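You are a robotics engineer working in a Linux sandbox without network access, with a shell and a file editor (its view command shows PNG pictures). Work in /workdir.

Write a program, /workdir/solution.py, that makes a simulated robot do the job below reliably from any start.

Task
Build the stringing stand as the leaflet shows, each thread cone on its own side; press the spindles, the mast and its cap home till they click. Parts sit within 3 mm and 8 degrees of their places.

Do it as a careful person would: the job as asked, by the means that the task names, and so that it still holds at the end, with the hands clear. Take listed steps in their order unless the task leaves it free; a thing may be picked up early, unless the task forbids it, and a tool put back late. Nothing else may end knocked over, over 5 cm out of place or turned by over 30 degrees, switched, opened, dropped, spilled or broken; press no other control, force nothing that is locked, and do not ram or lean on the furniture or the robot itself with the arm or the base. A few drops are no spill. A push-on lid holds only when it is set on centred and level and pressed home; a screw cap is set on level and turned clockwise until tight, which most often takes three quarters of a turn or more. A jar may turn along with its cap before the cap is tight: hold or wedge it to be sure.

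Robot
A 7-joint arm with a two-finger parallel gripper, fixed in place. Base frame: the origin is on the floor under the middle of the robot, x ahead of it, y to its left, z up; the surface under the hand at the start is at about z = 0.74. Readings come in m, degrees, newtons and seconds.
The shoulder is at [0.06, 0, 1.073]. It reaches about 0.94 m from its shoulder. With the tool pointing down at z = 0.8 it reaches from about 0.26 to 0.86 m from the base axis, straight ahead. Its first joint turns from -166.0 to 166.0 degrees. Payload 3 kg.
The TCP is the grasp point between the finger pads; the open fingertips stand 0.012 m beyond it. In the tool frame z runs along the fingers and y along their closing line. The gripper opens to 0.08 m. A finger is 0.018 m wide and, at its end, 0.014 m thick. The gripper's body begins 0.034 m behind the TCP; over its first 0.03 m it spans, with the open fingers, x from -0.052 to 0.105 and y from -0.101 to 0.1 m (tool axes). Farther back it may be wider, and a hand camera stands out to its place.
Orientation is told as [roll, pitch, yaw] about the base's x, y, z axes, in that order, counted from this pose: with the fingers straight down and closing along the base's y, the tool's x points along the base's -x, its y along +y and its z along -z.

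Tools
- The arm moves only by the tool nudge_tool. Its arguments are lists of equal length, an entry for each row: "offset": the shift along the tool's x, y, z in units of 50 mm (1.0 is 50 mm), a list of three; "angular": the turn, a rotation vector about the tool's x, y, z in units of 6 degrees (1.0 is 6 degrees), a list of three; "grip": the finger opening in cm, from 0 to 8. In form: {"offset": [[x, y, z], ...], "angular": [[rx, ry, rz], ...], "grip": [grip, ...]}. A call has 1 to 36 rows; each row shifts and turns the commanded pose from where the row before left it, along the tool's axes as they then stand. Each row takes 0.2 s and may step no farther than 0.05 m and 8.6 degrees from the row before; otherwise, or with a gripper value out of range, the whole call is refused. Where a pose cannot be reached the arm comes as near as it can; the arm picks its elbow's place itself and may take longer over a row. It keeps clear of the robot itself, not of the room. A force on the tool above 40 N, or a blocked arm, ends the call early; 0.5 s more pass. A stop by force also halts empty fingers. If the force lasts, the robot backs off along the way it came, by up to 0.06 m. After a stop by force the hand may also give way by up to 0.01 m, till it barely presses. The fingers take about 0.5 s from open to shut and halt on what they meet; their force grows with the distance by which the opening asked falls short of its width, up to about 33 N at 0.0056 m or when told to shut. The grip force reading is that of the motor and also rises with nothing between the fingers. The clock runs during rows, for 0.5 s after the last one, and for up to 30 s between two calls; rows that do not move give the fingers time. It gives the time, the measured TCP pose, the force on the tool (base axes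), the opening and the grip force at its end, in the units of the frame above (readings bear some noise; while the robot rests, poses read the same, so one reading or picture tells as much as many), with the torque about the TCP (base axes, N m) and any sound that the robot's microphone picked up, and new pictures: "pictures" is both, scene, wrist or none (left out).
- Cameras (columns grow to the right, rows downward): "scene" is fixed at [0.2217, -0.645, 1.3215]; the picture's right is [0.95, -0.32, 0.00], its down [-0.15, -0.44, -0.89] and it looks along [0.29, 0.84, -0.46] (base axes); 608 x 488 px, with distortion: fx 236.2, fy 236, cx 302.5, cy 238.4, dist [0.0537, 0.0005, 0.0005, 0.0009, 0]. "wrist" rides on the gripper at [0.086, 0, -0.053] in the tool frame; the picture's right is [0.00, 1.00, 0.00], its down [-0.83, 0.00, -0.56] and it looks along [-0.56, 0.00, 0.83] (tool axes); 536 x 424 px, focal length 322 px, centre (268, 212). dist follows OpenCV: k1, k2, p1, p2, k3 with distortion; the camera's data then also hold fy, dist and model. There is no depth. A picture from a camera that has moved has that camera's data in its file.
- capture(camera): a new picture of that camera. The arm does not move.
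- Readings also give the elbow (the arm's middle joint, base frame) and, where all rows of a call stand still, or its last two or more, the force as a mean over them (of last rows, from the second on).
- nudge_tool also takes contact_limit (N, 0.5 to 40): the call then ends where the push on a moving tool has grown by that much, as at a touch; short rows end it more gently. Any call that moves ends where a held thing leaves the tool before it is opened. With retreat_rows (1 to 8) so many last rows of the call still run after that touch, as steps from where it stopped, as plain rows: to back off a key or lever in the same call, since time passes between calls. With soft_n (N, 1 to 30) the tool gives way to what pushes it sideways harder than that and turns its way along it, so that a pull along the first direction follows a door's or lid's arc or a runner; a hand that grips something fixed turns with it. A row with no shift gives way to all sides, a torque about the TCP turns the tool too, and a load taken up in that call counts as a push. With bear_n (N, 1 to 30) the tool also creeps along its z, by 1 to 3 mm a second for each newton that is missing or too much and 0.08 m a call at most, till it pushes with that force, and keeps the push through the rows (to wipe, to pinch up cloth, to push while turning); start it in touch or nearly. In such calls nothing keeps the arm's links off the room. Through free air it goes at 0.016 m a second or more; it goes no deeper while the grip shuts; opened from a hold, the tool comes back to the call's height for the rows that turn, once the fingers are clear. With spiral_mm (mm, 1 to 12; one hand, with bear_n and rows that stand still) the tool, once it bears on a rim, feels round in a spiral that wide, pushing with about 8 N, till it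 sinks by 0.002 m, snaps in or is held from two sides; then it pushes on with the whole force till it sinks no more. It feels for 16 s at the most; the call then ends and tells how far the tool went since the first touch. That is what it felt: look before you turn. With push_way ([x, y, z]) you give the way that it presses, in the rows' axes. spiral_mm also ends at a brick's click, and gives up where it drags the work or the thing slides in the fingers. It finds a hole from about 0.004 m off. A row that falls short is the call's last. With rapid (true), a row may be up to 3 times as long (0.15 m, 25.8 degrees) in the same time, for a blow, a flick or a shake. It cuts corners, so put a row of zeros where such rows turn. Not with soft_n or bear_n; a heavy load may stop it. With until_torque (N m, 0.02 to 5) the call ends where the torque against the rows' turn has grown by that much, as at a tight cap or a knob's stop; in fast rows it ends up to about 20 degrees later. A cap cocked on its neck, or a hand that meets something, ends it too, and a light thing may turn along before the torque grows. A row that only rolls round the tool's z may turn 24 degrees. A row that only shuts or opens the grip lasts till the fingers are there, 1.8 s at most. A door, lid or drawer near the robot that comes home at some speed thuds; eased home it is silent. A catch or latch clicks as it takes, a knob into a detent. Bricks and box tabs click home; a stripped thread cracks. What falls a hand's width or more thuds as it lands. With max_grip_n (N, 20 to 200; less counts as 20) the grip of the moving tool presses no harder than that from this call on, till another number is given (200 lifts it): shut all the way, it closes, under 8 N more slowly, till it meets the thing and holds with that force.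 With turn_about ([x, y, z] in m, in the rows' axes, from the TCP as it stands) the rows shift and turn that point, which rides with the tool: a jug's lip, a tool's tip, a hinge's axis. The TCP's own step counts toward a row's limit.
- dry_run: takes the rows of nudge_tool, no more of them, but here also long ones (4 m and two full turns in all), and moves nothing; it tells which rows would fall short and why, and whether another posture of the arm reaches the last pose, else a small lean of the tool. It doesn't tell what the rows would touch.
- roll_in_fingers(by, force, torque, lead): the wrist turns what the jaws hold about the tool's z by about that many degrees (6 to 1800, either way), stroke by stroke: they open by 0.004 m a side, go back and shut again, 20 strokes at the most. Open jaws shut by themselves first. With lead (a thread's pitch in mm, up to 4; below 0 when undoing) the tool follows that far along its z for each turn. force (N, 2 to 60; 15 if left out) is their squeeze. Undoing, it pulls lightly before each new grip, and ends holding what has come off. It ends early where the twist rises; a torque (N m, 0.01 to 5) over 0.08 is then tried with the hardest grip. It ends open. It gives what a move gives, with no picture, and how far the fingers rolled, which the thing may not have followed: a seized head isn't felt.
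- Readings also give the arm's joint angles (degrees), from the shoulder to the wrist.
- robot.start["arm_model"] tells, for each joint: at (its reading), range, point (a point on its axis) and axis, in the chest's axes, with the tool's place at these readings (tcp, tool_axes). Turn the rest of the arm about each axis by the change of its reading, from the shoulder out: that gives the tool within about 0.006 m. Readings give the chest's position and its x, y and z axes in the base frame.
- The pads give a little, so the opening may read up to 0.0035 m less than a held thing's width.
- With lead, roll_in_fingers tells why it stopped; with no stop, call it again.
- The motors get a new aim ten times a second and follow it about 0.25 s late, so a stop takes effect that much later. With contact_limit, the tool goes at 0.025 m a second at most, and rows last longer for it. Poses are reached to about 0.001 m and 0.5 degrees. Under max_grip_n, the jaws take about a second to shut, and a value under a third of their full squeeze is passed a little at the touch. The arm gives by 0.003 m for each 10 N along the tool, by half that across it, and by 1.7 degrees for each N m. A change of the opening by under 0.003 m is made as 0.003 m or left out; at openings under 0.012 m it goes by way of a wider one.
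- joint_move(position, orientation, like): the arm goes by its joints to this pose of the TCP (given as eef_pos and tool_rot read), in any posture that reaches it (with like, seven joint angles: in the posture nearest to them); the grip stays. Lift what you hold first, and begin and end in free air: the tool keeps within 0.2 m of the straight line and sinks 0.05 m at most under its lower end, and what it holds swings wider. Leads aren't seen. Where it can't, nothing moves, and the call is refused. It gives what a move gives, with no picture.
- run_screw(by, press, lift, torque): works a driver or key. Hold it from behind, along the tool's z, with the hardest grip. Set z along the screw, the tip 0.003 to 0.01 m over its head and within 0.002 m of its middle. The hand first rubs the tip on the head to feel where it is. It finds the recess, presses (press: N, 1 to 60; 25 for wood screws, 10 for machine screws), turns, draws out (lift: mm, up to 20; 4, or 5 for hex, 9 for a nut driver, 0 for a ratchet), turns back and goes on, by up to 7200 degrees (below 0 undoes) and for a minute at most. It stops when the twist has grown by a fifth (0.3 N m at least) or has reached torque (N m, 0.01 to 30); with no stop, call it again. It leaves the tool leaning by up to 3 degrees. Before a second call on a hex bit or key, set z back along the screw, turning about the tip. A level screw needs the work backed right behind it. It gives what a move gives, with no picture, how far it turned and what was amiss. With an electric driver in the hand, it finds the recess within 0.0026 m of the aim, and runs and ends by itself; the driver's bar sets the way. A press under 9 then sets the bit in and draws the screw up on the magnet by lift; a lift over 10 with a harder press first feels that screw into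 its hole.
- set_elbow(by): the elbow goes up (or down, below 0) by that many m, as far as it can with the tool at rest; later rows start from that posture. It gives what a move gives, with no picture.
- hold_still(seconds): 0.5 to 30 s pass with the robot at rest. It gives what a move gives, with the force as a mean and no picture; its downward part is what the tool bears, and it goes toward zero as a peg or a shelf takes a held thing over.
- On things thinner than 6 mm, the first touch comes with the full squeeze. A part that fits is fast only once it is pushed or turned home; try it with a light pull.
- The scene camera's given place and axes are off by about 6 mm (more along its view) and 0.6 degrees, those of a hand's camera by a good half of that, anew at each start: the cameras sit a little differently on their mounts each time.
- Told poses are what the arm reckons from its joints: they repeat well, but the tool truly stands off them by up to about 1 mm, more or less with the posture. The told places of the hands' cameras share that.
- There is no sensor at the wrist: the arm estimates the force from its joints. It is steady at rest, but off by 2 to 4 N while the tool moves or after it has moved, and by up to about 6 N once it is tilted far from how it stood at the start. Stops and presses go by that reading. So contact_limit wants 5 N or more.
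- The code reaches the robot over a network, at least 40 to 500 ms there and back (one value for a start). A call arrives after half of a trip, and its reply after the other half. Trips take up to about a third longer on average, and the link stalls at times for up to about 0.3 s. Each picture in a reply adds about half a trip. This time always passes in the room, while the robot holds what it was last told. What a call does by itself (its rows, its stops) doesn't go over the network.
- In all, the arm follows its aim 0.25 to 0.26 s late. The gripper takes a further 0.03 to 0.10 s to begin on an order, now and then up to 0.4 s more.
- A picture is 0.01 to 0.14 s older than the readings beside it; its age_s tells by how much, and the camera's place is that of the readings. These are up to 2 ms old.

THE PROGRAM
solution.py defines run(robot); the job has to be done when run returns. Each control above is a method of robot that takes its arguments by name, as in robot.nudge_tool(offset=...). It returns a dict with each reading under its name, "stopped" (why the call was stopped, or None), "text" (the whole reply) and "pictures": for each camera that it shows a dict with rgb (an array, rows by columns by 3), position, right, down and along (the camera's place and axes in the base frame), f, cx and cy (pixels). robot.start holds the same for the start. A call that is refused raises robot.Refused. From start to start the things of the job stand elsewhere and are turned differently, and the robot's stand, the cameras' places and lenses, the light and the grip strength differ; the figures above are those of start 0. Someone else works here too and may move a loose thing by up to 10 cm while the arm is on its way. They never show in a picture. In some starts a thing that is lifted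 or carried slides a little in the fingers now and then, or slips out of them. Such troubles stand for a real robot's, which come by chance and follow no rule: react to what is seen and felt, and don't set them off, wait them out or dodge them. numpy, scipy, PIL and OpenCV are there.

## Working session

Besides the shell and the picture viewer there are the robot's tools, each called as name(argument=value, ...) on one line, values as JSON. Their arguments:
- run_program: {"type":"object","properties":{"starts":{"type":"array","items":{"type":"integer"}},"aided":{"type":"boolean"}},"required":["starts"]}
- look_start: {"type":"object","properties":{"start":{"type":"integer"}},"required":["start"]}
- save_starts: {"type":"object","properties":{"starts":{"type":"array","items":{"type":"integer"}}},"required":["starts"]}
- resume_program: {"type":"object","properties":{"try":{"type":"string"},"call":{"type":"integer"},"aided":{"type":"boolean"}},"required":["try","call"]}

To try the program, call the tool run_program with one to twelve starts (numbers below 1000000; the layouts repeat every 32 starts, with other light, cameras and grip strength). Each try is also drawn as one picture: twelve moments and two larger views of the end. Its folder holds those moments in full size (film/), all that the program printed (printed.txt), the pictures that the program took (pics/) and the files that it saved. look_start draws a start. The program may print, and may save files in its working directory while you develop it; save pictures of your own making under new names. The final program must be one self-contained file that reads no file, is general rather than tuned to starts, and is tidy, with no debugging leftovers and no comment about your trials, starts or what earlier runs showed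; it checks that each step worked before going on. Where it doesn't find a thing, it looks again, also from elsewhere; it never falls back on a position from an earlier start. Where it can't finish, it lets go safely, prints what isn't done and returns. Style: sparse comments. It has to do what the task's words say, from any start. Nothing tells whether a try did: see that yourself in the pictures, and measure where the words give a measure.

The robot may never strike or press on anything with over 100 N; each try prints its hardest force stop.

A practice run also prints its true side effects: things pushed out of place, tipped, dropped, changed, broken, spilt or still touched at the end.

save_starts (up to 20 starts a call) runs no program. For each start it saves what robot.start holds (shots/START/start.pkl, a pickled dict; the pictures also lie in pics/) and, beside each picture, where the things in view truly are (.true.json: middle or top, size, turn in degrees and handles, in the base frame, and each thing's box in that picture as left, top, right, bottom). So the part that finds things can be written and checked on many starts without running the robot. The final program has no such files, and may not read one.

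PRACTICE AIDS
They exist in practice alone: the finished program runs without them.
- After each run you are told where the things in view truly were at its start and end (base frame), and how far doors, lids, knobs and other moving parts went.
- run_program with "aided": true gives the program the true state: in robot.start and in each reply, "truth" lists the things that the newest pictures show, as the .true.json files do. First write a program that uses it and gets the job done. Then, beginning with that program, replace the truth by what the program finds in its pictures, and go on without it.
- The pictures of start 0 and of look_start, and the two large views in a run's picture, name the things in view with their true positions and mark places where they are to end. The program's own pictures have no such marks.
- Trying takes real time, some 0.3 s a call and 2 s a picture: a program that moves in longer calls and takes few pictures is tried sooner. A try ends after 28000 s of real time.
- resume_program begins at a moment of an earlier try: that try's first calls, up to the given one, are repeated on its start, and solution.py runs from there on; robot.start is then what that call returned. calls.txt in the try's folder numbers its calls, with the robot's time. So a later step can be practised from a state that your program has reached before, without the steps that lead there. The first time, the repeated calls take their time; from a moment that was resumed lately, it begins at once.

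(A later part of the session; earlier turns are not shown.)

run_program(starts=[20,21,22,23,25,26,27,28,29,30,31,54])

```text
start 20: the program ran to its end; ended at 578 s after 251 calls; force stops 0; side effects: none; picture: runs/021_start20/film.png
truly, at the start (base frame, m): stringing stand base middle [0.396, 0.331, 0.753], turned -35.0 degrees; cone seat middle [0.535, 0.583, 0.751], turned 76.0 degrees; lime thread cone middle [0.408, 0.649, 0.798], turned -125.0 degrees; cone seat middle [0.389, 0.811, 0.751], turned 110.0 degrees; violet thread cone middle [0.629, 0.499, 0.798], turned -156.0 degrees; thread guide arm middle [0.68, 0.26, 0.746], turned -58.0 degrees; small bead cup middle [0.259, 0.503, 0.753], turned 164.0 degrees; cone spindle middle [0.669, 0.409, 0.803], turned -35.0 degrees; cone spindle middle [0.714, 0.377, 0.803], turned -35.0 degrees; square mast middle [0.759, 0.345, 0.85], turned -35.0 degrees; mast cap middle [0.797, 0.193, 0.75], turned -15.0 degrees
truly, at the end (base frame, m): stringing stand base middle [0.396, 0.331, 0.753], turned -35.0 degrees; cone seat middle [0.35, 0.387, 0.777], turned -18.0 degrees; lime thread cone middle [0.351, 0.388, 0.835], turned 180.0 degrees; cone seat middle [0.466, 0.307, 0.777], turned -59.0 degrees; violet thread cone middle [0.467, 0.308, 0.835], turned 54.0 degrees; thread guide arm middle [0.408, 0.347, 0.932], turned 145.0 degrees; small bead cup middle [0.376, 0.303, 0.761], turned -17.0 degrees; square mast middle [0.408, 0.347, 0.849], turned -125.0 degrees; mast cap middle [0.408, 0.347, 0.948], turned 10.0 degrees
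#134 take_hold: it is not where it was
The stand is built.
251 calls 60 pics 769s cpu 111s

start 21: the program ran to its end; ended at 500 s after 255 calls; force stops 0; side effects: none; picture: runs/021_start21/film.png
truly, at the start (base frame, m): stringing stand base middle [0.352, -0.43, 0.753], turned -140.0 degrees; cone seat middle [0.536, -0.372, 0.751], turned -39.0 degrees; lime thread cone middle [0.309, -0.149, 0.798], turned 19.0 degrees; cone seat middle [0.649, -0.2, 0.751], turned 106.0 degrees; violet thread cone middle [0.482, -0.485, 0.798], turned -113.0 degrees; thread guide arm middle [0.12, -0.555, 0.746], turned 48.0 degrees; small bead cup middle [0.561, -0.127, 0.753], turned -81.0 degrees; cone spindle middle [0.295, -0.643, 0.803], turned -158.0 degrees; cone spindle middle [0.244, -0.663, 0.803], turned -158.0 degrees; square mast middle [0.192, -0.683, 0.85], turned -158.0 degrees; mast cap middle [0.22, -0.354, 0.75], turned -46.0 degrees; stringing stand leaflet middle [0.603, -0.611, 0.873], turned -135.0 degrees; spindle block middle [0.244, -0.663, 0.754], turned -158.0 degrees
truly, at the end (base frame, m): stringing stand base middle [0.352, -0.43, 0.753], turned -140.0 degrees; cone seat middle [0.312, -0.491, 0.777], turned -111.0 degrees; lime thread cone middle [0.418, -0.4, 0.835], turned 13.0 degrees; cone seat middle [0.419, -0.4, 0.777], turned 95.0 degrees; violet thread cone middle [0.312, -0.492, 0.835], turned -154.0 degrees; thread guide arm middle [0.365, -0.446, 0.932], turned -140.0 degrees; small bead cup middle [0.33, -0.404, 0.761], turned 153.0 degrees; square mast middle [0.365, -0.446, 0.849], turned -139.0 degrees; mast cap middle [0.365, -0.446, 0.948], turned 49.0 degrees
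#137 take_hold: it is not where it was
The stand is built.
255 calls 61 pics 741s cpu 119s

start 22: the program ran to its end; ended at 502 s after 259 calls; force stops 2, the hardest at 40 N; side effects: none; picture: runs/021_start22/film.png
truly, at the start (base frame, m): stringing stand base middle [0.438, -0.057, 0.753], turned -82.0 degrees; cone seat middle [0.59, 0.162, 0.751], turned 124.0 degrees; lime thread cone middle [0.622, 0.039, 0.798], turned 66.0 degrees; cone seat middle [0.407, 0.147, 0.751], turned 141.0 degrees; violet thread cone middle [0.785, 0.221, 0.798], turned 111.0 degrees; thread guide arm middle [0.56, -0.187, 0.746], turned -91.0 degrees; small bead cup middle [0.686, 0.263, 0.753], turned -77.0 degrees; cone spindle middle [0.659, -0.1, 0.803], turned -76.0 degrees; cone spindle middle [0.672, -0.153, 0.803], turned -76.0 degrees; square mast middle [0.685, -0.207, 0.85], turned -76.0 degrees; mast cap middle [0.619, -0.351, 0.75], turned -142.0 degrees; spindle block middle [0.672, -0.153, 0.754], turned -76.0 degrees; stringing stand leaflet middle [0.929, -0.089, 0.873], turned -84.0 degrees
truly, at the end (base frame, m): stringing stand base middle [0.453, -0.057, 0.753], turned -91.0 degrees; cone seat middle [0.475, 0.013, 0.777], turned 96.0 degrees; lime thread cone middle [0.476, 0.013, 0.835], turned 64.0 degrees; cone seat middle [0.472, -0.127, 0.777], turned 71.0 degrees; violet thread cone middle [0.472, -0.127, 0.835], turned -19.0 degrees; thread guide arm middle [0.473, -0.057, 0.932], turned 89.0 degrees; small bead cup middle [0.419, -0.056, 0.761], turned -156.0 degrees; square mast middle [0.473, -0.057, 0.849], turned -91.0 degrees; mast cap middle [0.473, -0.057, 0.948], turned -21.0 degrees; spindle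 block middle [0.672, -0.153, 0.754], turned -76.0 degrees
#235 travel: the arm was stopped on its way
#239 travel: the arm was stopped on its way
The stand is built.
259 calls 64 pics 754s cpu 123s

start 23: the program ran to its end; ended at 499 s after 271 calls; force stops 0; side effects: none; picture: runs/021_start23/film.png
truly, at the start (base frame, m): stringing stand base middle [0.658, -0.05, 0.753], turned -100.0 degrees; cone seat middle [0.487, 0.159, 0.751], turned 103.0 degrees; lime thread cone middle [0.576, 0.14, 0.798], turned 177.0 degrees; cone seat middle [0.448, 0.011, 0.751], turned 131.0 degrees; violet thread cone middle [0.486, 0.314, 0.798], turned -139.0 degrees; thread guide arm middle [0.442, -0.167, 0.746], turned -166.0 degrees; small bead cup middle [0.632, 0.334, 0.753], turned 29.0 degrees; cone spindle middle [0.639, -0.275, 0.803], turned -71.0 degrees; cone spindle middle [0.657, -0.327, 0.803], turned -71.0 degrees; square mast middle [0.675, -0.379, 0.85], turned -71.0 degrees; mast cap middle [0.834, -0.344, 0.75], turned -90.0 degrees
truly, at the end (base frame, m): stringing stand base middle [0.658, -0.05, 0.753], turned -100.0 degrees; lime thread cone middle [0.69, 0.016, 0.835], turned 163.0 degrees; violet thread cone middle [0.666, -0.122, 0.835], turned -145.0 degrees; thread guide arm middle [0.678, -0.053, 0.932], turned -99.0 degrees; small bead cup middle [0.624, -0.044, 0.761], turned -83.0 degrees; square mast middle [0.678, -0.053, 0.849], turned -99.0 degrees; mast cap middle [0.678, -0.053, 0.948], turned -173.0 degrees
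#118 take_hold: it is not where it was
#151 travel: it slipped in the fingers
The stand is built.
271 calls 62 pics 742s cpu 115s

start 25: the program ran to its end; ended at 507 s after 255 calls; force stops 0; side effects: none; picture: runs/021_start25/film.png
truly, at the start (base frame, m): stringing stand base middle [0.476, 0.445, 0.753], turned -46.0 degrees; cone seat middle [0.189, 0.627, 0.751], turned 5.0 degrees; lime thread cone middle [0.257, 0.53, 0.798], turned -8.0 degrees; cone seat middle [0.158, 0.77, 0.751], turned -153.0 degrees; violet thread cone middle [0.29, 0.718, 0.798], turned 96.0 degrees; thread guide arm middle [0.402, 0.273, 0.746], turned 176.0 degrees; small bead cup middle [0.515, 0.589, 0.753], turned -13.0 degrees; cone spindle middle [0.713, 0.439, 0.803], turned -50.0 degrees; cone spindle middle [0.748, 0.397, 0.803], turned -50.0 degrees; square mast middle [0.784, 0.355, 0.85], turned -50.0 degrees; mast cap middle [0.742, 0.272, 0.75], turned -141.0 degrees
truly, at the end (base frame, m): stringing stand base middle [0.476, 0.445, 0.753], turned -46.0 degrees; lime thread cone middle [0.442, 0.509, 0.835], turned -24.0 degrees; violet thread cone middle [0.539, 0.408, 0.835], turned 27.0 degrees; thread guide arm middle [0.49, 0.459, 0.932], turned -45.0 degrees; small bead cup middle [0.451, 0.42, 0.761], turned -162.0 degrees; square mast middle [0.49, 0.459, 0.849], turned 45.0 degrees; mast cap middle [0.49, 0.459, 0.948], turned -98.0 degrees
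The stand is built.
255 calls 60 pics 744s cpu 112s

start 26: the program ran to its end; ended at 471 s after 250 calls; force stops 0; side effects: none; picture: runs/021_start26/film.png
truly, at the start (base frame, m): stringing stand base middle [0.473, 0.46, 0.753], turned -44.0 degrees; cone seat middle [0.514, 0.595, 0.751], turned 100.0 degrees; lime thread cone middle [0.321, 0.729, 0.798], turned -40.0 degrees; cone seat middle [0.359, 0.374, 0.751], turned -143.0 degrees; violet thread cone middle [0.26, 0.566, 0.798], turned 125.0 degrees; thread guide arm middle [0.597, 0.254, 0.746], turned 133.0 degrees; small bead cup middle [0.122, 0.7, 0.753], turned 91.0 degrees; cone spindle middle [0.668, 0.4, 0.803], turned -24.0 degrees; cone spindle middle [0.718, 0.377, 0.803], turned -24.0 degrees; square mast middle [0.768, 0.355, 0.85], turned -24.0 degrees; mast cap middle [0.605, 0.559, 0.75], turned 137.0 degrees
truly, at the end (base frame, m): stringing stand base middle [0.473, 0.46, 0.753], turned -44.0 degrees; lime thread cone middle [0.436, 0.523, 0.835], turned -141.0 degrees; violet thread cone middle [0.537, 0.425, 0.835], turned 127.0 degrees; thread guide arm middle [0.486, 0.474, 0.932], turned -44.0 degrees; small bead cup middle [0.448, 0.435, 0.761], turned -5.0 degrees; square mast middle [0.487, 0.474, 0.849], turned -134.0 degrees; mast cap middle [0.487, 0.474, 0.948], turned -100.0 degrees
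The stand is built.
250 calls 59 pics 736s cpu 113s

start 27: the program ran to its end; ended at 480 s after 252 calls; force stops 0; side effects: none; picture: runs/021_start27/film.png
truly, at the start (base frame, m): stringing stand base middle [0.57, -0.1, 0.753], turned -90.0 degrees; cone seat middle [0.655, 0.078, 0.751], turned 27.0 degrees; lime thread cone middle [0.366, 0.212, 0.798], turned -109.0 degrees; cone seat middle [0.686, -0.011, 0.751], turned -179.0 degrees; violet thread cone middle [0.521, 0.122, 0.798], turned 147.0 degrees; thread guide arm middle [0.392, -0.203, 0.746], turned 57.0 degrees; small bead cup middle [0.676, 0.226, 0.753], turned 155.0 degrees; cone spindle middle [0.613, -0.304, 0.803], turned -106.0 degrees; cone spindle middle [0.598, -0.357, 0.803], turned -106.0 degrees; square mast middle [0.583, -0.41, 0.85], turned -106.0 degrees; mast cap middle [0.648, -0.482, 0.75], turned 8.0 degrees
truly, at the end (base frame, m): stringing stand base middle [0.57, -0.1, 0.753], turned -90.0 degrees; cone seat middle [0.59, -0.03, 0.777], turned -8.0 degrees; lime thread cone middle [0.589, -0.03, 0.835], turned -147.0 degrees; cone seat middle [0.59, -0.17, 0.777], turned -172.0 degrees; violet thread cone middle [0.589, -0.17, 0.835], turned 85.0 degrees; thread guide arm middle [0.59, -0.1, 0.932], turned 90.0 degrees; small bead cup middle [0.535, -0.099, 0.761], turned -172.0 degrees; square mast middle [0.59, -0.1, 0.849], turned -90.0 degrees; mast cap middle [0.59, -0.1, 0.948], turned 1.0 degrees
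The stand is built.
252 calls 58 pics 749s cpu 117s

start 28: the program ran to its end; ended at 450 s after 244 calls; force stops 0; side effects: none; picture: runs/021_start28/film.png
truly, at the start (base frame, m): stringing stand base middle [0.439, 0.235, 0.753], turned 104.0 degrees; cone seat middle [0.552, 0.704, 0.751], turned 84.0 degrees; lime thread cone middle [0.285, 0.493, 0.798], turned -160.0 degrees; cone seat middle [0.381, 0.664, 0.751], turned -67.0 degrees; violet thread cone middle [0.496, 0.485, 0.798], turned 133.0 degrees; thread guide arm middle [0.771, 0.113, 0.746], turned -129.0 degrees; small bead cup middle [0.19, 0.61, 0.753], turned 151.0 degrees; cone spindle middle [0.642, 0.326, 0.803], turned -40.0 degrees; cone spindle middle [0.685, 0.291, 0.803], turned -40.0 degrees; square mast middle [0.727, 0.256, 0.85], turned -40.0 degrees; mast cap middle [0.715, 0.459, 0.75], turned 103.0 degrees; spindle block middle [0.685, 0.291, 0.754], turned -40.0 degrees
truly, at the end (base frame, m): stringing stand base middle [0.439, 0.235, 0.753], turned 104.0 degrees; lime thread cone middle [0.438, 0.163, 0.835], turned 157.0 degrees; cone seat middle [0.437, 0.162, 0.777], turned -162.0 degrees; violet thread cone middle [0.404, 0.299, 0.835], turned 126.0 degrees; thread guide arm middle [0.42, 0.23, 0.932], turned -76.0 degrees; small bead cup middle [0.474, 0.244, 0.761], turned 25.0 degrees; square mast middle [0.42, 0.23, 0.849], turned 14.0 degrees; mast cap middle [0.42, 0.23, 0.948], turned 5.0 degrees
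The stand is built.
244 calls 58 pics 710s cpu 108s

start 29: the program ran to its end; ended at 602 s after 274 calls; force stops 0; side effects: none; picture: runs/021_start29/film.png
truly, at the start (base frame, m): stringing stand base middle [0.421, -0.227, 0.753], turned -3.0 degrees; cone seat middle [0.593, 0.084, 0.751], turned 137.0 degrees; lime thread cone middle [0.454, 0.106, 0.798], turned -102.0 degrees; cone seat middle [0.465, 0.013, 0.751], turned -118.0 degrees; violet thread cone middle [0.698, -0.113, 0.798], turned 41.0 degrees; thread guide arm middle [0.6, -0.422, 0.746], turned -102.0 degrees; small bead cup middle [0.619, 0.214, 0.753], turned 174.0 degrees; cone spindle middle [0.693, -0.341, 0.803], turned -84.0 degrees; cone spindle middle [0.699, -0.396, 0.803], turned -84.0 degrees; square mast middle [0.704, -0.451, 0.85], turned -84.0 degrees; mast cap middle [0.572, -0.036, 0.75], turned 163.0 degrees
truly, at the end (base frame, m): stringing stand base middle [0.421, -0.227, 0.753], turned -3.0 degrees; cone seat middle [0.351, -0.204, 0.777], turned 82.0 degrees; lime thread cone middle [0.352, -0.204, 0.835], turned -152.0 degrees; cone seat middle [0.491, -0.21, 0.777], turned -92.0 degrees; violet thread cone middle [0.492, -0.211, 0.835], turned 29.0 degrees; thread guide arm middle [0.421, -0.207, 0.932], turned -3.0 degrees; small bead cup middle [0.42, -0.262, 0.761], turned 15.0 degrees; square mast middle [0.422, -0.207, 0.849], turned 177.0 degrees; mast cap middle [0.422, -0.207, 0.948], turned 143.0 degrees; spindle block middle [0.698, -0.396, 0.754], turned -84.0 degrees
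#156 take_hold: the grip missed
The stand is built.
274 calls 65 pics 802s cpu 116s

start 30: the program ran to its end; ended at 493 s after 238 calls; force stops 0; side effects: none; picture: runs/021_start30/film.png
truly, at the start (base frame, m): stringing stand base middle [0.261, 0.41, 0.753], turned -50.0 degrees; cone seat middle [0.35, 0.524, 0.751], turned 65.0 degrees; lime thread cone middle [0.589, 0.497, 0.798], turned 61.0 degrees; cone seat middle [0.219, 0.795, 0.751], turned -180.0 degrees; violet thread cone middle [0.327, 0.744, 0.798], turned 64.0 degrees; thread guide arm middle [0.539, 0.319, 0.746], turned 127.0 degrees; small bead cup middle [0.469, 0.607, 0.753], turned 45.0 degrees; cone spindle middle [0.642, 0.422, 0.803], turned -58.0 degrees; cone spindle middle [0.671, 0.375, 0.803], turned -58.0 degrees; square mast middle [0.7, 0.328, 0.85], turned -58.0 degrees; mast cap middle [0.8, 0.417, 0.75], turned -8.0 degrees
truly, at the end (base frame, m): stringing stand base middle [0.261, 0.41, 0.753], turned -50.0 degrees; lime thread cone middle [0.232, 0.477, 0.835], turned 52.0 degrees; violet thread cone middle [0.322, 0.37, 0.835], turned -41.0 degrees; thread guide arm middle [0.277, 0.422, 0.932], turned 130.0 degrees; small bead cup middle [0.235, 0.388, 0.761], turned -24.0 degrees; square mast middle [0.277, 0.423, 0.849], turned 40.0 degrees; mast cap middle [0.277, 0.423, 0.948], turned -76.0 degrees
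The stand is built.
238 calls 58 pics 711s cpu 104s

start 31: the program ran to its end; ended at 536 s after 269 calls; force stops 0; side effects: none; picture: runs/021_start31/film.png
truly, at the start (base frame, m): stringing stand base middle [0.651, 0.46, 0.753], turned 110.0 degrees; cone seat middle [0.385, 0.443, 0.751], turned -19.0 degrees; lime thread cone middle [0.504, 0.755, 0.798], turned -98.0 degrees; cone seat middle [0.32, 0.617, 0.751], turned -20.0 degrees; violet thread cone middle [0.471, 0.556, 0.798], turned 141.0 degrees; thread guide arm middle [0.542, 0.236, 0.746], turned -29.0 degrees; small bead cup middle [0.398, 0.691, 0.753], turned 108.0 degrees; cone spindle middle [0.747, 0.281, 0.803], turned -11.0 degrees; cone spindle middle [0.801, 0.271, 0.803], turned -11.0 degrees; square mast middle [0.855, 0.26, 0.85], turned -11.0 degrees; mast cap middle [0.721, 0.175, 0.75], turned 2.0 degrees
truly, at the end (base frame, m): stringing stand base middle [0.594, 0.424, 0.753], turned 91.0 degrees; cone seat middle [0.575, 0.354, 0.777], turned -37.0 degrees; lime thread cone middle [0.575, 0.354, 0.835], turned 99.0 degrees; violet thread cone middle [0.574, 0.493, 0.835], turned 155.0 degrees; thread guide arm middle [0.574, 0.424, 0.932], turned 91.0 degrees; small bead cup middle [0.63, 0.424, 0.761], turned 158.0 degrees; square mast middle [0.574, 0.424, 0.849], turned -89.0 degrees; mast cap middle [0.574, 0.424, 0.948], turned 51.0 degrees
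The stand is built.
269 calls 63 pics 732s cpu 112s

start 54: the program ran to its end; ended at 488 s after 266 calls; force stops 0; side effects: none; picture: runs/021_start54/film.png
truly, at the start (base frame, m): stringing stand base middle [0.438, -0.057, 0.753], turned -82.0 degrees; cone seat middle [0.59, 0.162, 0.751], turned 124.0 degrees; lime thread cone middle [0.622, 0.039, 0.798], turned 66.0 degrees; cone seat middle [0.407, 0.147, 0.751], turned 141.0 degrees; violet thread cone middle [0.785, 0.221, 0.798], turned 111.0 degrees; thread guide arm middle [0.56, -0.187, 0.746], turned -91.0 degrees; small bead cup middle [0.686, 0.263, 0.753], turned -77.0 degrees; cone spindle middle [0.659, -0.1, 0.803], turned -76.0 degrees; cone spindle middle [0.672, -0.153, 0.803], turned -76.0 degrees; square mast middle [0.685, -0.207, 0.85], turned -76.0 degrees; mast cap middle [0.619, -0.351, 0.75], turned -142.0 degrees; spindle block middle [0.672, -0.153, 0.754], turned -76.0 degrees
truly, at the end (base frame, m): stringing stand base middle [0.457, -0.057, 0.753], turned -97.0 degrees; cone seat middle [0.486, 0.01, 0.777], turned 96.0 degrees; lime thread cone middle [0.487, 0.011, 0.835], turned 63.0 degrees; cone seat middle [0.468, -0.129, 0.777], turned 70.0 degrees; violet thread cone middle [0.469, -0.13, 0.835], turned -26.0 degrees; thread guide arm middle [0.477, -0.06, 0.932], turned 82.0 degrees; small bead cup middle [0.422, -0.053, 0.761], turned -174.0 degrees; square mast middle [0.477, -0.06, 0.849], turned -97.0 degrees; mast cap middle [0.477, -0.06, 0.948], turned -34.0 degrees; spindle block middle [0.672, -0.153, 0.754], turned -76.0 degrees
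The stand is built.
266 calls 62 pics 726s cpu 115s
```

```bash
cd /workdir && ls runs/021_start22 | grep -v "^v" ; awk '/> slide_base/{f=1} f' runs/021_start22/log.txt | head -22 | cut -c1-250;  awk '/mount bead cup/{f=1} f' runs/021_start22/log.txt | head -56 | cut -c1-250
```

```text
calls.txt
film
film.png
log.txt
pics
printed.txt
solution.py
        > slide_base 
          > review base[0.4375 -0.0582 0.7400 y-81.7 t0.0]
            > travel (0.4751 -0.0640 1.1300 y-8.8 p15.0)
              #15 t71.9 x24 [0.4754, -0.0648, 1.1301] [0.4, 15.1, -8.9] F[0.4, -0.6, -1.9] w0.0801 j3=-1.0 j5=0.2 
          > take_hold base[0.4377 -0.0572 0.7400 y-81.7 t0.0] (0.4698 -0.0525 0.7715 y-81.7 p20.0)
            > travel (0.4698 -0.0525 0.8075 y-81.7 p20.0)
              #17 t76.5 x13 [0.4701, -0.0529, 0.8582] [-0.1, 19.9, -81.3] F[-1.6, 1.1, 0.0] w0.0801 j3=-0.5 j5=31.0 
              #18 t79.4 x12 [0.4695, -0.0523, 0.8076] [-0.1, 19.9, -81.8] F[1.4, -0.8, 1.7] w0.0801 j3=1.1 j5=37.1 
            fit_near view19 base[0.4377 -0.0572 0.7400 y-81.7 t0.0] -> (0.5381 [0.4378 -0.0573 0.7400 y-81.7 t0.0]) s0.54
            #20 t82.2 x8 [0.4704, -0.0529, 0.7737] [-0.1, 19.9, -81.7] F[0.6, -0.2, 0.7] w0.0801 j3=2.6 j5=41.0 
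            #21 t83.0 x1 [0.4704, -0.0527, 0.7715] [-0.1, 19.9, -81.8] F[0.5, -0.7, 0.4] w0.0801 j3=2.8 j5=41.2 
            #22 t84.2 x2 [0.4699, -0.0527, 0.7715] [0.1, 20.2, -81.6] F[0.4, -1.0, 1.6] w0.0649 j3=3.0 j5=41.6 
          #23 t87.9 x15 [0.4849, -0.0617, 0.7696] [-0.7, 20.1, -100.3] F[-11.0, 2.3, -0.9] w0.0689 j3=3.6 j5=51.4 
          > release base[0.4525 -0.0559 0.7385 y-100.1 t0.8] [0.4525 -0.0559 0.7400 y-100.1 t0.0] None
            #24 t89.5 x2 [0.485, -0.0622, 0.7696] [-0.8, 20.0, -100.2] F[-1.6, 0.8, -0.9] w0.0774 j3=3.5 j5=51.1 
            #25 t90.9 x4 [0.4888, -0.0638, 0.8072] [1.0, 19.9, -101.7] F[-2.1, -0.5, -1.4] w0.0774 j3=2.3 j5=49.2 
          > review base[0.4525 -0.0559 0.7400 y-100.1 t0.0]
            > travel (0.4758 -0.0592 1.1300 y-8.1 p15.0)
              #26 t95.3 x18 [0.4762, -0.0592, 1.1302] [0.0, 15.2, -8.0] F[-0.4, 0.1, -1.0] w0.0774 j3=-2.0 j5=-0.4 
            check view27 base[0.4525 -0.0559 0.7400 y-100.1 t0.0] -> False s0.18
            locate (view27) base ([0.0000 0.0000 0.0000 y0.0 t0.0]) [ 0.4525 -0.0559  0.7535] () -> [0.4527 -0.0572 0.7400 y-91.0 t0.0] s0.24
            find_again view27 base[0.4525 -0.0559 0.7400 y-100.1 t0.0] -> True s0.24
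  > mount bead cup
    > fetch bead cup
      > make_room bead cup
      choose bead cup -> (cup[0.6838 0.2594 0.7400 y0.0 t0.0] (0.6838 0.2594 0.7650 y76.6 p-10.0)) s0.44
      > review cup[0.6838 0.2594 0.7400 y0.0 t0.0]
        > travel (0.6284 0.2364 1.1300 y22.6 p15.0)
          #226 t435.9 x11 [0.6308, 0.2351, 1.1317] [0.3, 15.2, 22.4] F[0.2, 0.1, -0.9] w0.0361 j3=25.4 j5=-8.3 
      choose bead cup -> (cup[0.6829 0.2601 0.7400 y0.0 t0.0] (0.6829 0.2601 0.7650 y76.7 p-10.0)) s0.41
      > pick cup[0.6829 0.2601 0.7400 y0.0 t0.0] (0.6829 0.2601 0.7650 y76.7 p-10.0)
        > take_hold cup[0.6829 0.2601 0.7400 y0.0 t0.0] (0.6829 0.2601 0.7650 y76.7 p-10.0)
          > travel (0.6829 0.2601 0.8011 y76.7 p-10.0)
            #228 t441.5 x14 [0.6837, 0.261, 0.8506] [-0.1, -10.3, 76.6] F[0.1, 0.3, 0.4] w0.073 j3=29.5 j5=-16.6 
            #229 t444.3 x11 [0.682, 0.2601, 0.8021] [0.1, -9.8, 76.6] F[-0.9, -0.2, 1.1] w0.073 j3=26.7 j5=-18.7 
          fit_near view230 cup[0.6829 0.2601 0.7400 y0.0 t0.0] -> (0.4519 [0.6857 0.2622 0.7400 y0.0 t0.0]) s0.45
          #231 t447.2 x9 [0.6858, 0.2621, 0.7665] [-0.3, -10.0, 77.0] F[-0.1, 0.5, 1.2] w0.073 j3=24.8 j5=-20.1 
          #232 t448.0 x1 [0.6862, 0.2619, 0.7654] [-0.3, -10.0, 76.9] F[0.0, 0.4, 1.3] w0.073 j3=24.7 j5=-20.2 
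          #233 t449.7 x2 [0.6861, 0.2619, 0.7653] [-0.3, -10.0, 76.9] F[0.1, 0.3, 1.3] w0.0497 j3=24.7 j5=-20.2 
        #234 t451.1 x4 [0.6854, 0.2618, 0.7947] [-0.2, -10.0, 76.9] F[-1.0, -0.5, -0.3] w0.0497 j3=26.2 j5=-19.0 
    < cup[0.6854 0.2620 0.7694 y0.0 t0.1]
    > line_up cup[0.6854 0.2620 0.7694 y0.0 t0.1] bead cup
      > travel (0.4177 -0.0567 0.8106 y-3.0 p-10.0)
        #235 t459.1 x26 [0.4177, -0.0573, 0.9004] [-0.1, -10.4, -3.0] F[-1.8, 0.0, -1.0] w0.0497 j3=33.8 j5=30.3 stopped in row 26: the force on the tool passed its limit at 40 N (the readings are from a
        !! Trouble travel the arm was stopped on its way
  > recover the arm was stopped on its way
    #236 t460.9 x6 [0.4188, -0.0573, 0.9502] [-0.1, -10.1, -3.1] F[-0.8, 0.1, -3.3] w0.0497 j3=31.0 j5=28.7 
  > mount bead cup
    > review base[0.4529 -0.0572 0.7400 y-90.9 t0.0]
      > travel (0.4756 -0.0605 1.1300 y-8.3 p15.0)
        #237 t462.8 x6 [0.475, -0.0616, 1.1294] [0.2, 14.9, -8.3] F[-0.6, 1.2, -1.5] w0.0497 j3=33.1 j5=8.3 
    > line_up cup[0.4647 -0.0599 1.1064 y-86.5 t24.9] bead cup
      > travel (0.4177 -0.0563 0.8106 y-2.9 p-10.0)
        #239 t467.9 x9 [0.4182, -0.056, 0.9011] [-0.2, -10.2, -2.8] F[-1.6, 0.8, -1.8] w0.0499 j3=33.2 j5=29.3 stopped in row 9: the force on the tool passed its limit at 40 N (the readings are from af
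        !! Trouble travel the arm was stopped on its way
  > recover the arm was stopped on its way
    #240 t469.7 x6 [0.4188, -0.0561, 0.9506] [0.2, -9.7, -2.9] F[-1.1, -0.9, -2.1] w0.0497 j3=30.2 j5=27.9 
  > mount bead cup
    > review base[0.4529 -0.0568 0.7400 y-91.0 t0.0]
      > travel (0.4757 -0.0601 1.1300 y-8.2 p15.0)
        #241 t471.8 x6 [0.4756, -0.0611, 1.1299] [0.0, 14.8, -8.1] F[-0.1, -0.2, -1.6] w0.0497 j3=32.3 j5=7.8 
    > line_up cup[0.4653 -0.0595 1.1068 y-86.2 t24.8] bead cup
      > travel (0.4176 -0.0564 0.8106 y-2.9 p-10.0)
        #243 t476.6 x9 [0.4177, -0.0554, 0.8609] [0.3, -9.9, -3.0] F[-1.2, -0.7, -0.4] w0.0499 j3=34.7 j5=26.9 
        #244 t479.7 x12 [0.4176, -0.0574, 0.8104] [-0.1, -10.0, -2.9] F[-0.9, -0.6, 0.4] w0.0499 j3=2.0 j5=-21.1 
      > sight cup[0.4178 -0.0574 0.7851 y-79.8 t0.2] bead cup
        fit_held view245 cup[0.4178 -0.0574 0.7851 y-79.8 t0.2] -> 0.5366 s0.32
        fit_base view245 -> [0.4530 -0.0572 0.7398 y-91.1 t0.0] s0.42
      < [0.4180 -0.0565 0.7460 y-91.1 t0.0]
      #246 t483.1 x5 [0.418, -0.0563, 0.7912] [-0.1, -10.1, -3.0] F[-1.0, -0.2, -0.5] w0.0499 j3=-4.6 j5=-18.8 
      #247 t483.9 x1 [0.4174, -0.0567, 0.7849] [-0.1, -10.0, -2.9] F[-1.3, -0.2, -0.7] w0.0499 j3=-5.5 j5=-18.3 
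    > insert cup[0.4178 -0.0566 0.7598 y-80.1 t0.3] bead cup
      > sight cup[0.4178 -0.0566 0.7598 y-80.1 t0.3] bead cup
        fit_held view248 cup[0.4178 -0.0566 0.7598 y-80.1 t0.3] -> 0.5259 s0.25
        fit_base view248 -> [0.4528 -0.0567 0.7397 y-91.1 t0.0] s0.42
      < [0.4178 -0.0561 0.7460 y-91.1 t0.0]
      #249 t486.4 x1 [0.4171, -0.0558, 0.7841] [-0.1, -10.1, -2.9] F[-0.7, -0.5, -0.9] w0.0499 j3=-5.8 j5=-18.0 
      #250 t487.2 x1 [0.4179, -0.0561, 0.7828] [-0.1, -10.0, -2.9] F[-0.9, 0.0, -0.9] w0.0499 j3=-5.7 j5=-18.0 
```

```bash
cd /workdir && grep -B12 -A16 "Trouble travel" runs/021_start23/log.txt | cut -c1-220; echo; grep -B12 -A12 "Trouble take_hold" runs/021_start29/log.txt | cut -c1-220
```

```text
          > travel (0.4859 0.3147 0.8872 y54.5 p15.0)
            #144 t287.2 x7 [0.4853, 0.3153, 0.8873] [0.1, 15.3, 54.7] F[-1.3, 1.2, -1.6] w0.068 j3=19.3 j5=-12.9 
            #145 t288.1 x1 [0.4862, 0.3146, 0.8869] [0.1, 14.9, 54.3] F[-0.3, 1.0, -1.1] w0.068 j3=19.3 j5=-12.7 
          fit_near view146 violet[0.4859 0.3147 0.7400 y-0.0 t0.0] -> (0.6088 [0.4860 0.3148 0.7400 y-0.0 t0.0]) s0.61
          #147 t291.8 x13 [0.4859, 0.3146, 0.8334] [0.1, 14.8, 54.3] F[-0.2, 1.4, 0.5] w0.068 j3=17.7 j5=-15.7 
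          #148 t292.6 x1 [0.4857, 0.3147, 0.8308] [0.1, 14.9, 54.3] F[0.1, 1.1, 0.2] w0.068 j3=17.6 j5=-15.9 
          #149 t293.8 x2 [0.4858, 0.3148, 0.8309] [0.0, 14.9, 54.3] F[-0.2, 1.2, 0.1] w0.0462 j3=17.6 j5=-15.9 
        #150 t295.2 x4 [0.4858, 0.3148, 0.8606] [0.1, 14.9, 54.3] F[-0.2, 0.1, -1.9] w0.0462 j3=18.5 j5=-14.2 
    < violet[0.4857 0.3150 0.7697 y-0.0 t0.1]
    > line_up violet[0.4857 0.3150 0.7697 y-0.0 t0.1] violet cone
      > travel (0.6660 -0.1219 0.9729 y30.6 p14.9)
        #151 t298.6 x20 [0.582, 0.0753, 0.973] [0.3, 14.9, 40.6] F[-1.3, 0.4, -0.5] w0.0 j3=7.6 j5=-9.4 stopped in row 14: the held thing left the tool; the commanded pose is now the measured on heard: thud
        !! Trouble travel it slipped in the fingers
  > recover it slipped in the fingers
    #152 t300.5 x6 [0.5823, 0.0757, 1.0233] [0.1, 14.9, 40.6] F[-0.8, 0.7, -2.2] w0.0 j3=7.8 j5=-8.6 
  > mount violet cone
    > fetch violet cone
      > make_room violet cone
      choose violet cone -> (violet[0.5820 0.0755 0.7400 y-13.8 t0.0] (0.5820 0.0755 0.8310 y2.2 p15.0)) s0.61
      > review violet[0.5820 0.0755 0.7400 y-13.8 t0.0]
        > travel (0.5226 0.0669 1.1300 y8.2 p15.0)
          #153 t303.1 x5 [0.522, 0.0667, 1.13] [-0.2, 15.0, 8.3] F[1.0, 1.2, -1.3] w0.0 j3=6.2 j5=0.4 
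        locate (view154) violet ([0.0000 0.0000 0.0000 y0.0 t0.0] [-0.0550 0.0000 0.0316 y180.0 t94.9]) [0.582  0.0755 0.7986] () -> [0.5552 0.1172 0.7400 y0.0 t0.0] s0.63
        find_again view154 violet[0.5820 0.0755 0.7400 y-13.8 t0.0] -> True s0.63
      choose violet cone -> (violet[0.5552 0.1172 0.7400 y0.0 t0.0] (0.5552 0.1172 0.8310 y25.3 p15.0)) s0.63
      > pick violet[0.5552 0.1172 0.7400 y0.0 t0.0] (0.5552 0.1172 0.8310 y25.3 p15.0)
        > take_hold violet[0.5552 0.1172 0.7400 y0.0 t0.0] (0.5552 0.1172 0.8310 y25.3 p15.0)
          > travel (0.5552 0.1172 0.8872 y25.3 p15.0)
            #155 t307.6 x7 [0.5553, 0.1178, 0.8877] [0.1, 15.1, 25.1] F[0.4, 1.0, -0.4] w0.068 j3=8.7 j5=-6.4 

        > travel (0.6385 -0.1012 1.1300 y-9.9 p15.0)
          #149 t346.7 x11 [0.6395, -0.1025, 1.1302] [0.0, 15.0, -10.1] F[-2.6, -2.1, 1.0] w0.0577 j3=-24.4 j5=5.9 
      choose violet cone -> (violet[0.6981 -0.1125 0.7400 y-0.0 t0.0] (0.6981 -0.1125 0.8310 y8.0 p15.0)) s0.57
      > pick violet[0.6981 -0.1125 0.7400 y-0.0 t0.0] (0.6981 -0.1125 0.8310 y8.0 p15.0)
        > take_hold violet[0.6981 -0.1125 0.7400 y-0.0 t0.0] (0.6981 -0.1125 0.8310 y8.0 p15.0)
          > travel (0.6981 -0.1125 0.8872 y8.0 p15.0)
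            #151 t351.6 x7 [0.6978, -0.1106, 0.8871] [0.0, 15.1, 8.0] F[-0.3, -1.3, 0.8] w0.0676 j3=-18.0 j5=7.1 
            #152 t352.7 x1 [0.6979, -0.113, 0.8871] [0.0, 15.1, 8.0] F[-1.2, -0.4, 0.3] w0.0676 j3=-18.1 j5=7.1 
          fit_near view153 violet[0.6981 -0.1125 0.7400 y-0.0 t0.0] -> (0.5214 [0.6978 -0.1126 0.7400 y-0.0 t0.0]) s0.52
          #154 t357.1 x13 [0.698, -0.1123, 0.8333] [0.0, 15.1, 8.0] F[-0.5, -1.8, 0.3] w0.0676 j3=-16.9 j5=8.1 
          #155 t358.2 x1 [0.698, -0.1121, 0.8306] [0.0, 15.1, 8.0] F[-0.2, -0.1, -0.5] w0.0676 j3=-16.8 j5=8.1 
          #156 t359.9 x2 [0.698, -0.1121, 0.8306] [0.0, 15.1, 8.0] F[-0.1, -0.2, -0.5] w0.0 j3=-16.8 j5=8.1 
          !! Trouble take_hold the grip missed
  > recover the grip missed
    #157 t361.4 x2 [0.698, -0.1121, 0.8306] [0.0, 15.1, 8.0] F[-0.2, -0.1, -0.5] w0.0149 j3=-16.8 j5=8.1 
    #158 t363.5 x6 [0.6972, -0.1123, 0.8809] [0.0, 15.1, 8.0] F[-2.7, 0.1, -0.3] w0.0149 j3=-18.8 j5=7.8 
  > mount violet cone
    > fetch violet cone
      > make_room violet cone
      choose violet cone -> (violet[0.6981 -0.1125 0.7400 y-0.0 t0.0] (0.6981 -0.1125 0.8310 y8.0 p15.0)) s0.52
      > review violet[0.6981 -0.1125 0.7400 y-0.0 t0.0]
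        > travel (0.6390 -0.1021 1.1300 y-10.0 p15.0)
          #159 t366.8 x8 [0.6378, -0.1029, 1.1292] [0.2, 14.9, -9.6] F[-3.0, -0.8, 1.1] w0.0149 j3=-22.6 j5=5.4 
        check view160 violet[0.6981 -0.1125 0.7400 y-0.0 t0.0] -> False s0.04
        locate (view160) violet ([0.0000 0.0000 0.0000 y0.0 t0.0]) [ 0.6981 -0.1125  0.7986] () -> [0.6529 -0.0703 0.7400 y0.0 t0.0] s0.53
```

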